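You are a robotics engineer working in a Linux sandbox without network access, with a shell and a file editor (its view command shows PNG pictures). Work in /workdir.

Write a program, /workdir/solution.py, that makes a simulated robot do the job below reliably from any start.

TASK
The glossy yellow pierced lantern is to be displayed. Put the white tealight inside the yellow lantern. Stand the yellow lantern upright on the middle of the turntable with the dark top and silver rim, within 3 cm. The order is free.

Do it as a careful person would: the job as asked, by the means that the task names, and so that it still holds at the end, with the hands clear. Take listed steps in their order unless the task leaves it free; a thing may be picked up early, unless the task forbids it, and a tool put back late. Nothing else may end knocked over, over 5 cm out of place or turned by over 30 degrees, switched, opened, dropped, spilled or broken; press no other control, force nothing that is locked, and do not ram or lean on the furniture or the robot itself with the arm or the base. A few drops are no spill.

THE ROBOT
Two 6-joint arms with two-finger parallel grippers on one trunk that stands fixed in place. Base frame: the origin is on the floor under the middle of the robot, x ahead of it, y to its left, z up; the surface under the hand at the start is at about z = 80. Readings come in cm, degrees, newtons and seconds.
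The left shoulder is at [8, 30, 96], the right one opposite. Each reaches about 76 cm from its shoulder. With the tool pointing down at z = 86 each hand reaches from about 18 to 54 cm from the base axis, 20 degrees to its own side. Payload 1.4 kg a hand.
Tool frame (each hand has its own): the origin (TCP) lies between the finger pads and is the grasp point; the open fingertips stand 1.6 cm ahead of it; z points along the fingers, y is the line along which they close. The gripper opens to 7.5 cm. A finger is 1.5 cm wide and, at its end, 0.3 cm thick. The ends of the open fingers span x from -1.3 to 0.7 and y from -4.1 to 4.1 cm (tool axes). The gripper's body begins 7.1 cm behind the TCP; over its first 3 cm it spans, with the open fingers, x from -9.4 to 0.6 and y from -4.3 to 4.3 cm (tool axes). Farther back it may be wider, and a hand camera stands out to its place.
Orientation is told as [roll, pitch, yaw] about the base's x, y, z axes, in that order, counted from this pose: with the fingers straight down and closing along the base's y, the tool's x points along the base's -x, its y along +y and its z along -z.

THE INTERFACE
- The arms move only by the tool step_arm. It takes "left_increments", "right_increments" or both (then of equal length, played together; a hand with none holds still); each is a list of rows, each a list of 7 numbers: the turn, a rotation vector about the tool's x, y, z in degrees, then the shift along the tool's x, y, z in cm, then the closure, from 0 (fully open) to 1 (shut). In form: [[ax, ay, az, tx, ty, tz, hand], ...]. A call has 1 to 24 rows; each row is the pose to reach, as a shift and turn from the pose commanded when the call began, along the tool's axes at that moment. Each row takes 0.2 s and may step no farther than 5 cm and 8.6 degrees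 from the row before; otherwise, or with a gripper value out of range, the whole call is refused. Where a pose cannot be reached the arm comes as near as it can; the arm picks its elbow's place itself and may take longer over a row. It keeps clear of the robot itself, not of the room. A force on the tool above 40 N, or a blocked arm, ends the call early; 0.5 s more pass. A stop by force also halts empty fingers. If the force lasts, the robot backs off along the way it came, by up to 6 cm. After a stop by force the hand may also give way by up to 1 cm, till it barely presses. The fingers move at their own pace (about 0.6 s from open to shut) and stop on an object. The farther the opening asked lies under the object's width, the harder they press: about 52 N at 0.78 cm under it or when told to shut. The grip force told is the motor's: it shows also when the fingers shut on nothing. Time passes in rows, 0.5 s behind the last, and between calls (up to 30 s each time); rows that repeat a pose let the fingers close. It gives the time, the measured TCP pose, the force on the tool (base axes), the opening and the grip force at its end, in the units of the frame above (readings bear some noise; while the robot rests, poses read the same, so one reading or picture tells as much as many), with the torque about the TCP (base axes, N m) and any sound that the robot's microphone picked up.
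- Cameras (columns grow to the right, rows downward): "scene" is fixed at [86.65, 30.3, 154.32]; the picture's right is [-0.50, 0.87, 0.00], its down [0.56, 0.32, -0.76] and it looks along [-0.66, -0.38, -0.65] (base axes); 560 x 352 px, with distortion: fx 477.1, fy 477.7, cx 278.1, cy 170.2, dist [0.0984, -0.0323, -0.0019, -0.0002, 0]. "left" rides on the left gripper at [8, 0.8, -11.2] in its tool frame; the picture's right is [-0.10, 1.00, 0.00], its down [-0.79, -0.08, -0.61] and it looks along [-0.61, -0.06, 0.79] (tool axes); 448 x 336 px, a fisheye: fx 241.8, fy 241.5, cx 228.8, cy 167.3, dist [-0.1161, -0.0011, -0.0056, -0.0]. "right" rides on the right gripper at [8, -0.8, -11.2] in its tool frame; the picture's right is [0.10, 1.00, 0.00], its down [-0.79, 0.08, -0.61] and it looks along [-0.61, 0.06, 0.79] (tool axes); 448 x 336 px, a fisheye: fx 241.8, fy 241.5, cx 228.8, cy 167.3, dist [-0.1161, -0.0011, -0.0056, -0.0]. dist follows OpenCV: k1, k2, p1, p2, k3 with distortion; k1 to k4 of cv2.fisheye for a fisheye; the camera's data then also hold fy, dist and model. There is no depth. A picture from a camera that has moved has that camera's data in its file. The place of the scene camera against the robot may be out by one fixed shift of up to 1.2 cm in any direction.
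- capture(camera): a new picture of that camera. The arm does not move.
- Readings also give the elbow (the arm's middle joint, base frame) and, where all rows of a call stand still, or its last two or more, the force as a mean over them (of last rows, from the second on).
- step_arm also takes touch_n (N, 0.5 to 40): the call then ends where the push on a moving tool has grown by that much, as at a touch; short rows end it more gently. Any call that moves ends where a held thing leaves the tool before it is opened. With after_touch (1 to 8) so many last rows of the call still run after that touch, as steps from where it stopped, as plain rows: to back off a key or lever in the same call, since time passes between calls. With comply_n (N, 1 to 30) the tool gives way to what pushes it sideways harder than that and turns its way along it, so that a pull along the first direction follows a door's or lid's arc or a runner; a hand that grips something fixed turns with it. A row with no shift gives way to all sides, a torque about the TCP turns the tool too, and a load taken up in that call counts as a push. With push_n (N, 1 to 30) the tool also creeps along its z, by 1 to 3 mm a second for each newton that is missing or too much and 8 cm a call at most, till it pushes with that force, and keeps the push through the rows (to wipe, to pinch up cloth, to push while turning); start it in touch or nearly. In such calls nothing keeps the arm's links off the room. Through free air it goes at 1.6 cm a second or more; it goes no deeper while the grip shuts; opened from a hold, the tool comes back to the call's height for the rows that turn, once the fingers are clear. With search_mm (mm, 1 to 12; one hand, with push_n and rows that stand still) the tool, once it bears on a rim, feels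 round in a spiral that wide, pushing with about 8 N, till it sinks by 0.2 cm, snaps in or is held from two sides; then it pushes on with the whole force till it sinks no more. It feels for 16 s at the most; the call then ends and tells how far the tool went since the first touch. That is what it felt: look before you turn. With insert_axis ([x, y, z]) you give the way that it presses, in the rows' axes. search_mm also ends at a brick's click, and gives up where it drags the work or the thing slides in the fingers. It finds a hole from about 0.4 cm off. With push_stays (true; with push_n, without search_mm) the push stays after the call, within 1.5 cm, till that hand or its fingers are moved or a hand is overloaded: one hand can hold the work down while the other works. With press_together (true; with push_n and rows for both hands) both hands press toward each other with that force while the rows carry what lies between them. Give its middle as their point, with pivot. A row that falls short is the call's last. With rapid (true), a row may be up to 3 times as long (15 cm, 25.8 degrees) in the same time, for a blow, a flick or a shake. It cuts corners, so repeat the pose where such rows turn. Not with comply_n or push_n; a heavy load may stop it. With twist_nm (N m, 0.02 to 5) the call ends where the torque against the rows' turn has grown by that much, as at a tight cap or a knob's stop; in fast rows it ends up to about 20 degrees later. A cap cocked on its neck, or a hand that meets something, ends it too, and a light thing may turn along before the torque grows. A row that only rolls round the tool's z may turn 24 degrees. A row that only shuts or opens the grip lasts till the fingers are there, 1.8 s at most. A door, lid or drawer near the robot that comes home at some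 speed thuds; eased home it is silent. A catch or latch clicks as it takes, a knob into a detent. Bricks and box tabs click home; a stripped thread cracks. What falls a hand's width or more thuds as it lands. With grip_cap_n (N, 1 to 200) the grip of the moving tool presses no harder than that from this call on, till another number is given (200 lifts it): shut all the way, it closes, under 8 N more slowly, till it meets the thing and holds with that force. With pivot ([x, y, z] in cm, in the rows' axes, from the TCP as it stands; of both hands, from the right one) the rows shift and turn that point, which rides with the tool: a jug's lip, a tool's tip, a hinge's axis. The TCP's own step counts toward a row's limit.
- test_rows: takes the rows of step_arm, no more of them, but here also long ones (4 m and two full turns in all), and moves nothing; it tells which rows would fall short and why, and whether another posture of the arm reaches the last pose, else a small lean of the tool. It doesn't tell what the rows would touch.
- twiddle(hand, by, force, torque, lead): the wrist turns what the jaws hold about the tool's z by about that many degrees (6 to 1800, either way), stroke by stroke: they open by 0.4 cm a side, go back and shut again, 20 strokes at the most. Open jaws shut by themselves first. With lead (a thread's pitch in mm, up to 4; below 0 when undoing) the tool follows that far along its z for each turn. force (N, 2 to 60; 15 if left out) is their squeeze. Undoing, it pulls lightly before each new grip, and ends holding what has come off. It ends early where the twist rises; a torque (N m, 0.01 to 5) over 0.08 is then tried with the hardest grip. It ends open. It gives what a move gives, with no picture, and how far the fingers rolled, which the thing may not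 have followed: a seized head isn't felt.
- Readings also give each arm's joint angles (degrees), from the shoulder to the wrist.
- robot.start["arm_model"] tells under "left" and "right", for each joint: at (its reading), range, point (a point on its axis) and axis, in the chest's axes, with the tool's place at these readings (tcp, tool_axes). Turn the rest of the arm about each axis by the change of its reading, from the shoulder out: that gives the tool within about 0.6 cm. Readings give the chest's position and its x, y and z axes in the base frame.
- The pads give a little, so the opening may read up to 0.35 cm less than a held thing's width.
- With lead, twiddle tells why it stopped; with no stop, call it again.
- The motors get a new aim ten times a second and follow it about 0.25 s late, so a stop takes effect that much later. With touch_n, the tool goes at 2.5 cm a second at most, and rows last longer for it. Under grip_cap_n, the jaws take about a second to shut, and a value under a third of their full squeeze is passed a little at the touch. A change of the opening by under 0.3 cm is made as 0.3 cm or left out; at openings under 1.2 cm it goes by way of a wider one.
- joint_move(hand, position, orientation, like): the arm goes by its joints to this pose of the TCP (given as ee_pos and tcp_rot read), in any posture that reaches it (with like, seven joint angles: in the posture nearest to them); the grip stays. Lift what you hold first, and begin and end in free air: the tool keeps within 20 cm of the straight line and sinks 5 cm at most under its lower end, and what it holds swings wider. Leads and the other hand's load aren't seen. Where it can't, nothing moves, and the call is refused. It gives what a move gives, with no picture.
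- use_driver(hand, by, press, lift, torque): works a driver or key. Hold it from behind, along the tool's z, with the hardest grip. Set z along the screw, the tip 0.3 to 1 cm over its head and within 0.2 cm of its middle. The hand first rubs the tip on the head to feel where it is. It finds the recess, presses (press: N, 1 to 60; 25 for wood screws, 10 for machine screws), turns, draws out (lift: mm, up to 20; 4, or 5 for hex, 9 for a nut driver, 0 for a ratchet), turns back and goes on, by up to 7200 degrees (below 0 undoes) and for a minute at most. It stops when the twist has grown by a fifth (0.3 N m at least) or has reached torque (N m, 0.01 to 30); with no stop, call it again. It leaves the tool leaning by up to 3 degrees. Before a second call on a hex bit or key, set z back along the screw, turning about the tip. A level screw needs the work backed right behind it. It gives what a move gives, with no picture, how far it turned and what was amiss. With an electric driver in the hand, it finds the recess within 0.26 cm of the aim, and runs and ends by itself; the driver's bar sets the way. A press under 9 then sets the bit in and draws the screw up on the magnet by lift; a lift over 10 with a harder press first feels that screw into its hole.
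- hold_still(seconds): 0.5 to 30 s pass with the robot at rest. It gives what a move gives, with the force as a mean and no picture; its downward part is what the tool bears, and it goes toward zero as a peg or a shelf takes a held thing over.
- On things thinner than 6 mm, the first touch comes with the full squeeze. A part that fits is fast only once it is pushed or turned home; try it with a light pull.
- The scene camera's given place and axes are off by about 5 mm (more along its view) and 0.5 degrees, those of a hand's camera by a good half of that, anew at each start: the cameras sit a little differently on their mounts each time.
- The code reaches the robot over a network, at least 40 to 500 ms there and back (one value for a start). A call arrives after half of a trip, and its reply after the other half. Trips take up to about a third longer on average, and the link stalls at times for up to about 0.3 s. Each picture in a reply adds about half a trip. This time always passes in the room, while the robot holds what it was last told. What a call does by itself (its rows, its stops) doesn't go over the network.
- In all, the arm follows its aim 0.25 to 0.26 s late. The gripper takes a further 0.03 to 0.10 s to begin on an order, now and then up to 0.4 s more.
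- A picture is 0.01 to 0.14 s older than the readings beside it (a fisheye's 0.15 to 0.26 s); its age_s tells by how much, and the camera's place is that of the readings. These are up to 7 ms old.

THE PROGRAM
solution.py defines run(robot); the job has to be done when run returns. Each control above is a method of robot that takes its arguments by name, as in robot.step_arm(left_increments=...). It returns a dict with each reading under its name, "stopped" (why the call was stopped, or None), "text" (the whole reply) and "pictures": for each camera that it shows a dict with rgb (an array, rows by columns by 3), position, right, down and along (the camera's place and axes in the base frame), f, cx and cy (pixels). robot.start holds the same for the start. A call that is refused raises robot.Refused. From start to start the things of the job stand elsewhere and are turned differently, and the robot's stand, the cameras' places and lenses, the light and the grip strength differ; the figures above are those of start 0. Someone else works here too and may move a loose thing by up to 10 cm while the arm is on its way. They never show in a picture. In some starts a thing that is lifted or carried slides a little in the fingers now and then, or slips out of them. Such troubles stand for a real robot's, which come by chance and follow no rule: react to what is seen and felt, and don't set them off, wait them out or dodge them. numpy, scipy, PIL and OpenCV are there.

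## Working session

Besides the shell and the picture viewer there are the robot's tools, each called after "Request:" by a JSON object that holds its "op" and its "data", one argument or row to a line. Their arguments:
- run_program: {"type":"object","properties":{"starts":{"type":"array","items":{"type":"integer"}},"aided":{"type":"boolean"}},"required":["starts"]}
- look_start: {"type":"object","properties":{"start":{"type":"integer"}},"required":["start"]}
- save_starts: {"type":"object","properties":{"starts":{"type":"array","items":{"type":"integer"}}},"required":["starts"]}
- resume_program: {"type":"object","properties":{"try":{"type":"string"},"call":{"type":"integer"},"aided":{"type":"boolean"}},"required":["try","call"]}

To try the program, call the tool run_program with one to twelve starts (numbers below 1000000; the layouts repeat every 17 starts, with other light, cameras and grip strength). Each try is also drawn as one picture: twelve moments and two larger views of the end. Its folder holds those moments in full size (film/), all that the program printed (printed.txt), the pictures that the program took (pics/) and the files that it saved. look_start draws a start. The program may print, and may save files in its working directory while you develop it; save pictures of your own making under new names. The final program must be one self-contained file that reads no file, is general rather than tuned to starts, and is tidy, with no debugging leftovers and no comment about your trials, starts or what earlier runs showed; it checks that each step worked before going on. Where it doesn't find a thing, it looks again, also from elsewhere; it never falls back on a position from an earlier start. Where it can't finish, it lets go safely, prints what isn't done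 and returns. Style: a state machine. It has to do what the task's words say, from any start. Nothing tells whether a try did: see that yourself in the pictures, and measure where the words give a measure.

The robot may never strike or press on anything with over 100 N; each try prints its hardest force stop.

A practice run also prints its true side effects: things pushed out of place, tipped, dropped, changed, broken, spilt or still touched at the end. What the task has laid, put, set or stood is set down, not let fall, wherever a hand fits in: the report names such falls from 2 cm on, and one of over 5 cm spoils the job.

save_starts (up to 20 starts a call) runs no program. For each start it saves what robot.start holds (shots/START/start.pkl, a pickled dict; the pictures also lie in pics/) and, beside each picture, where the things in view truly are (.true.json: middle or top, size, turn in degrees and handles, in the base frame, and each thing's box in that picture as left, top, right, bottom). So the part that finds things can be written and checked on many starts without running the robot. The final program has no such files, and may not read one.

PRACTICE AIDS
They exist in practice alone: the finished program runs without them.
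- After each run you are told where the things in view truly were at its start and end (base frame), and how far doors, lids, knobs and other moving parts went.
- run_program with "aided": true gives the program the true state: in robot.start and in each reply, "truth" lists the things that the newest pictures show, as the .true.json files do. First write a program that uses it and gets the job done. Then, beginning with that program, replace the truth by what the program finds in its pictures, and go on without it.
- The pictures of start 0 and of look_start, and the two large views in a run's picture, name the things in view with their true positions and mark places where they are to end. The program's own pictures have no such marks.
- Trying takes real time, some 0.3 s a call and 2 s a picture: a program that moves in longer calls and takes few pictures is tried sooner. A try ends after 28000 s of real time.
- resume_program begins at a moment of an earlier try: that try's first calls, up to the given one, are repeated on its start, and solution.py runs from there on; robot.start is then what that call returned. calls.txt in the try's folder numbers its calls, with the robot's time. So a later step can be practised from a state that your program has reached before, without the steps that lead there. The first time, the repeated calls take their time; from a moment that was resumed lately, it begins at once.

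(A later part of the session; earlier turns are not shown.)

View /workdir/runs/015_start1017/film.png

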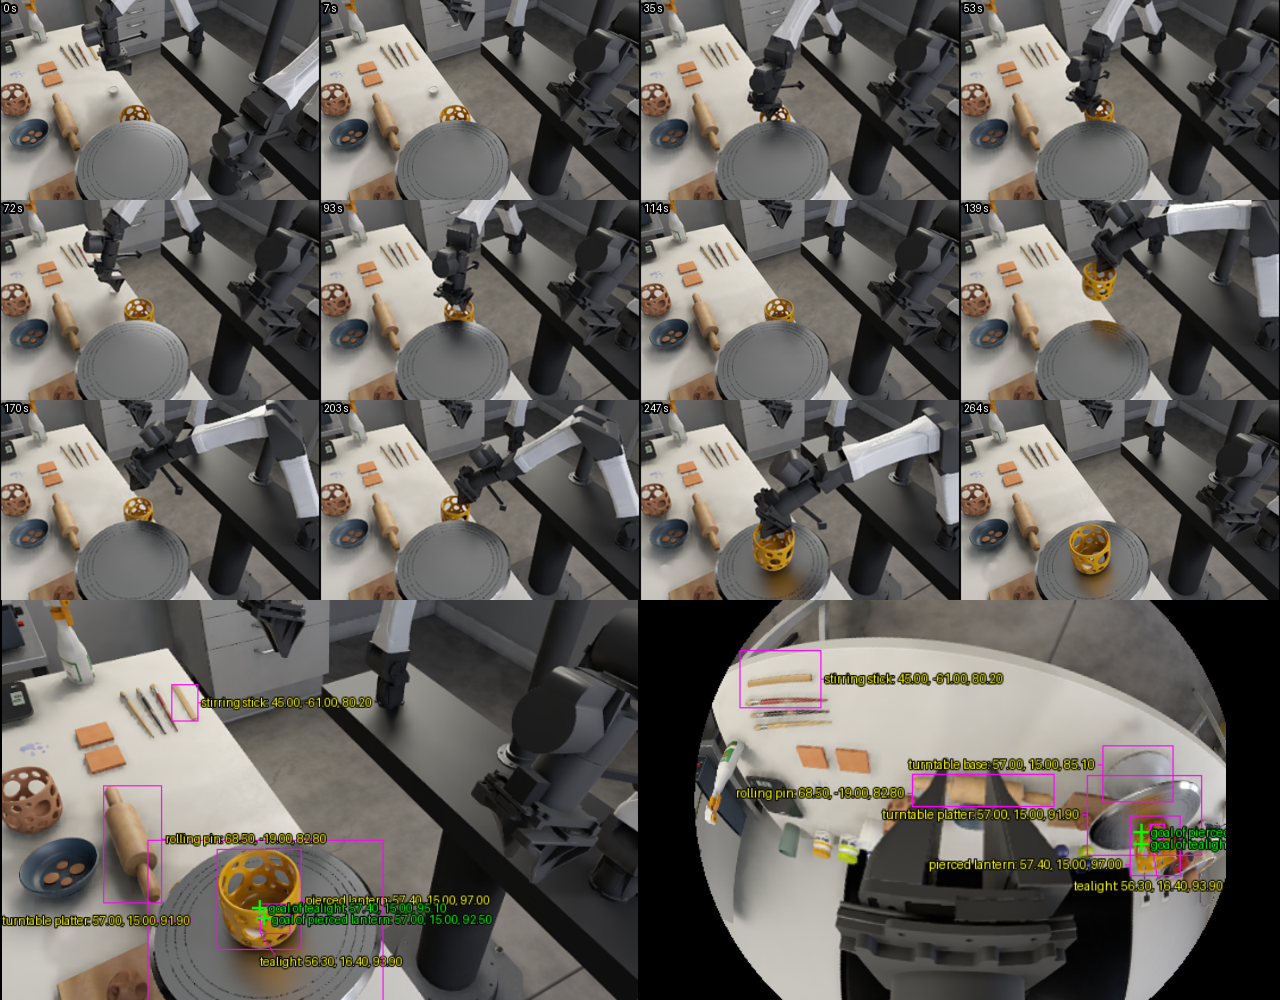

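View /workdir/runs/014_start1008/film.png

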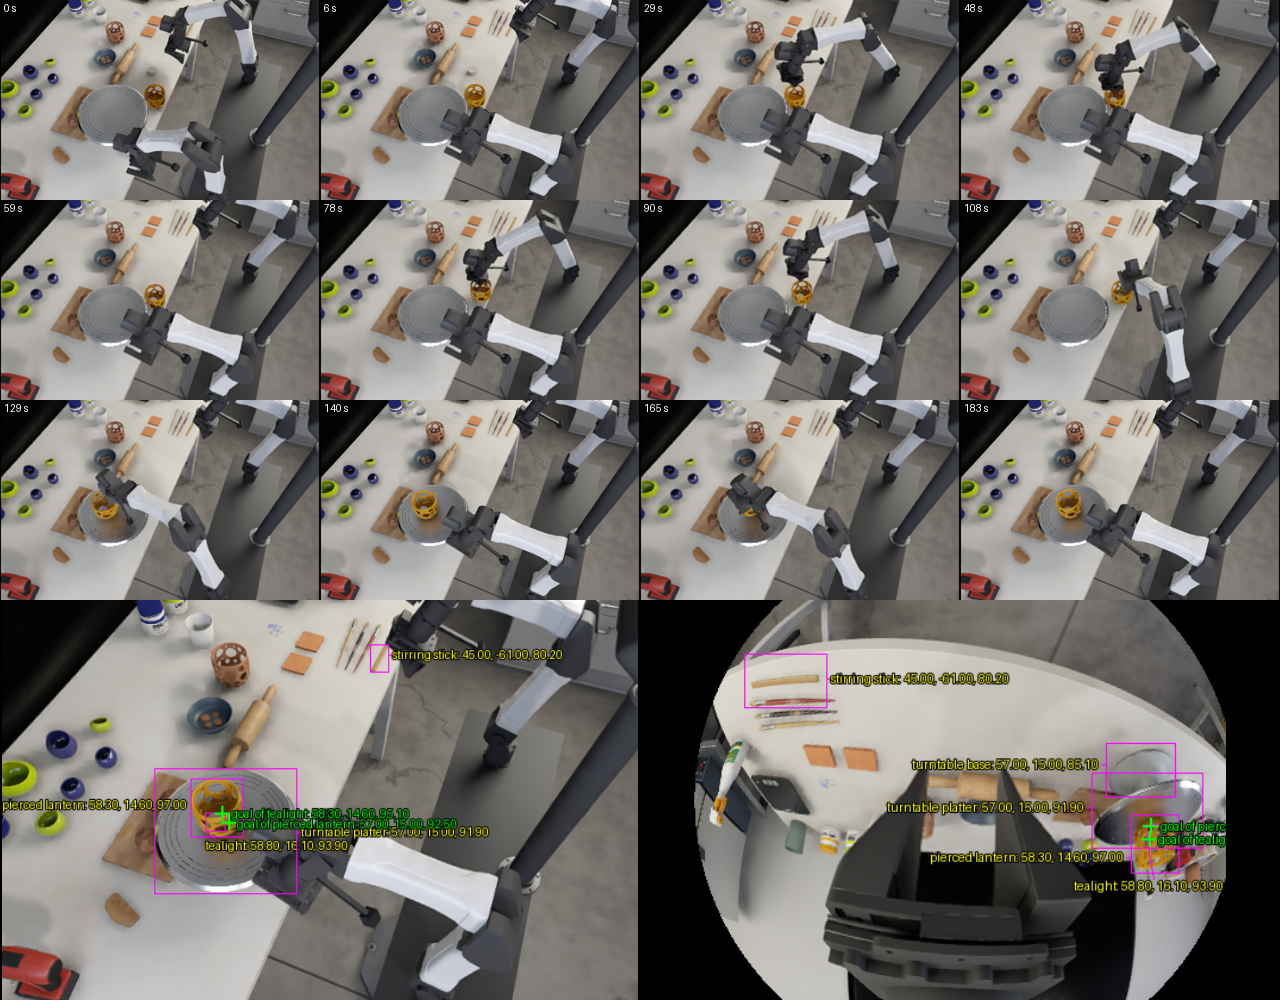

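```bash
cd /workdir; md5sum solution.py runs/014_start1003/solution.py runs/015_start1019/solution.py; grep -nE 'truth|pickle|dbg|open\("|open\(.\x27|trial|\bstart [0-9]' solution.py; grep -n 'print(' solution.py; head -18 solution.py; tail -4 solution.py; cat runs/01[45]_*/printed.txt | sort | uniq -c
```

```text
3521264142f6bd6931d064f91e01509d  solution.py
3521264142f6bd6931d064f91e01509d  runs/014_start1003/solution.py
3521264142f6bd6931d064f91e01509d  runs/015_start1019/solution.py
1028:                print(f"{state.name}: {mishap}")
1146:                print("The lantern has slid in the fingers; taking it anew.")
1210:            print(f"Could not clear the hands: {mishap}")
1214:        print(f"Not done: {'; '.join(undone)} ({self.trouble}).")
1269:                print(f"The {name} is not where it was; looking for it.")
"""Put the white tealight into the yellow lantern and stand the lantern on the turntable.

The things are found by fitting their outlines to the pictures; a filter learns the errors of the cameras and
hands along with their places. The lantern is wider than the gripper opens, so it is carried by a pinch on its wall.
Lengths are in cm, angles in degrees, places in the robot's base frame.
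"""
import copy
from collections import Counter
from dataclasses import dataclass
from enum import Enum, auto

import cv2
import numpy as np
from scipy.linalg import block_diag
from scipy.spatial import ConvexHull
from scipy.spatial.transform import Rotation

HANDS = ("right", "left")


def run(robot):
    Job(robot).run()
      2 The lantern has slid in the fingers; taking it anew.
      2 The lantern is not where it was; looking for it.
      3 The tealight is not where it was; looking for it.
grep: warning: stray \ before x
```

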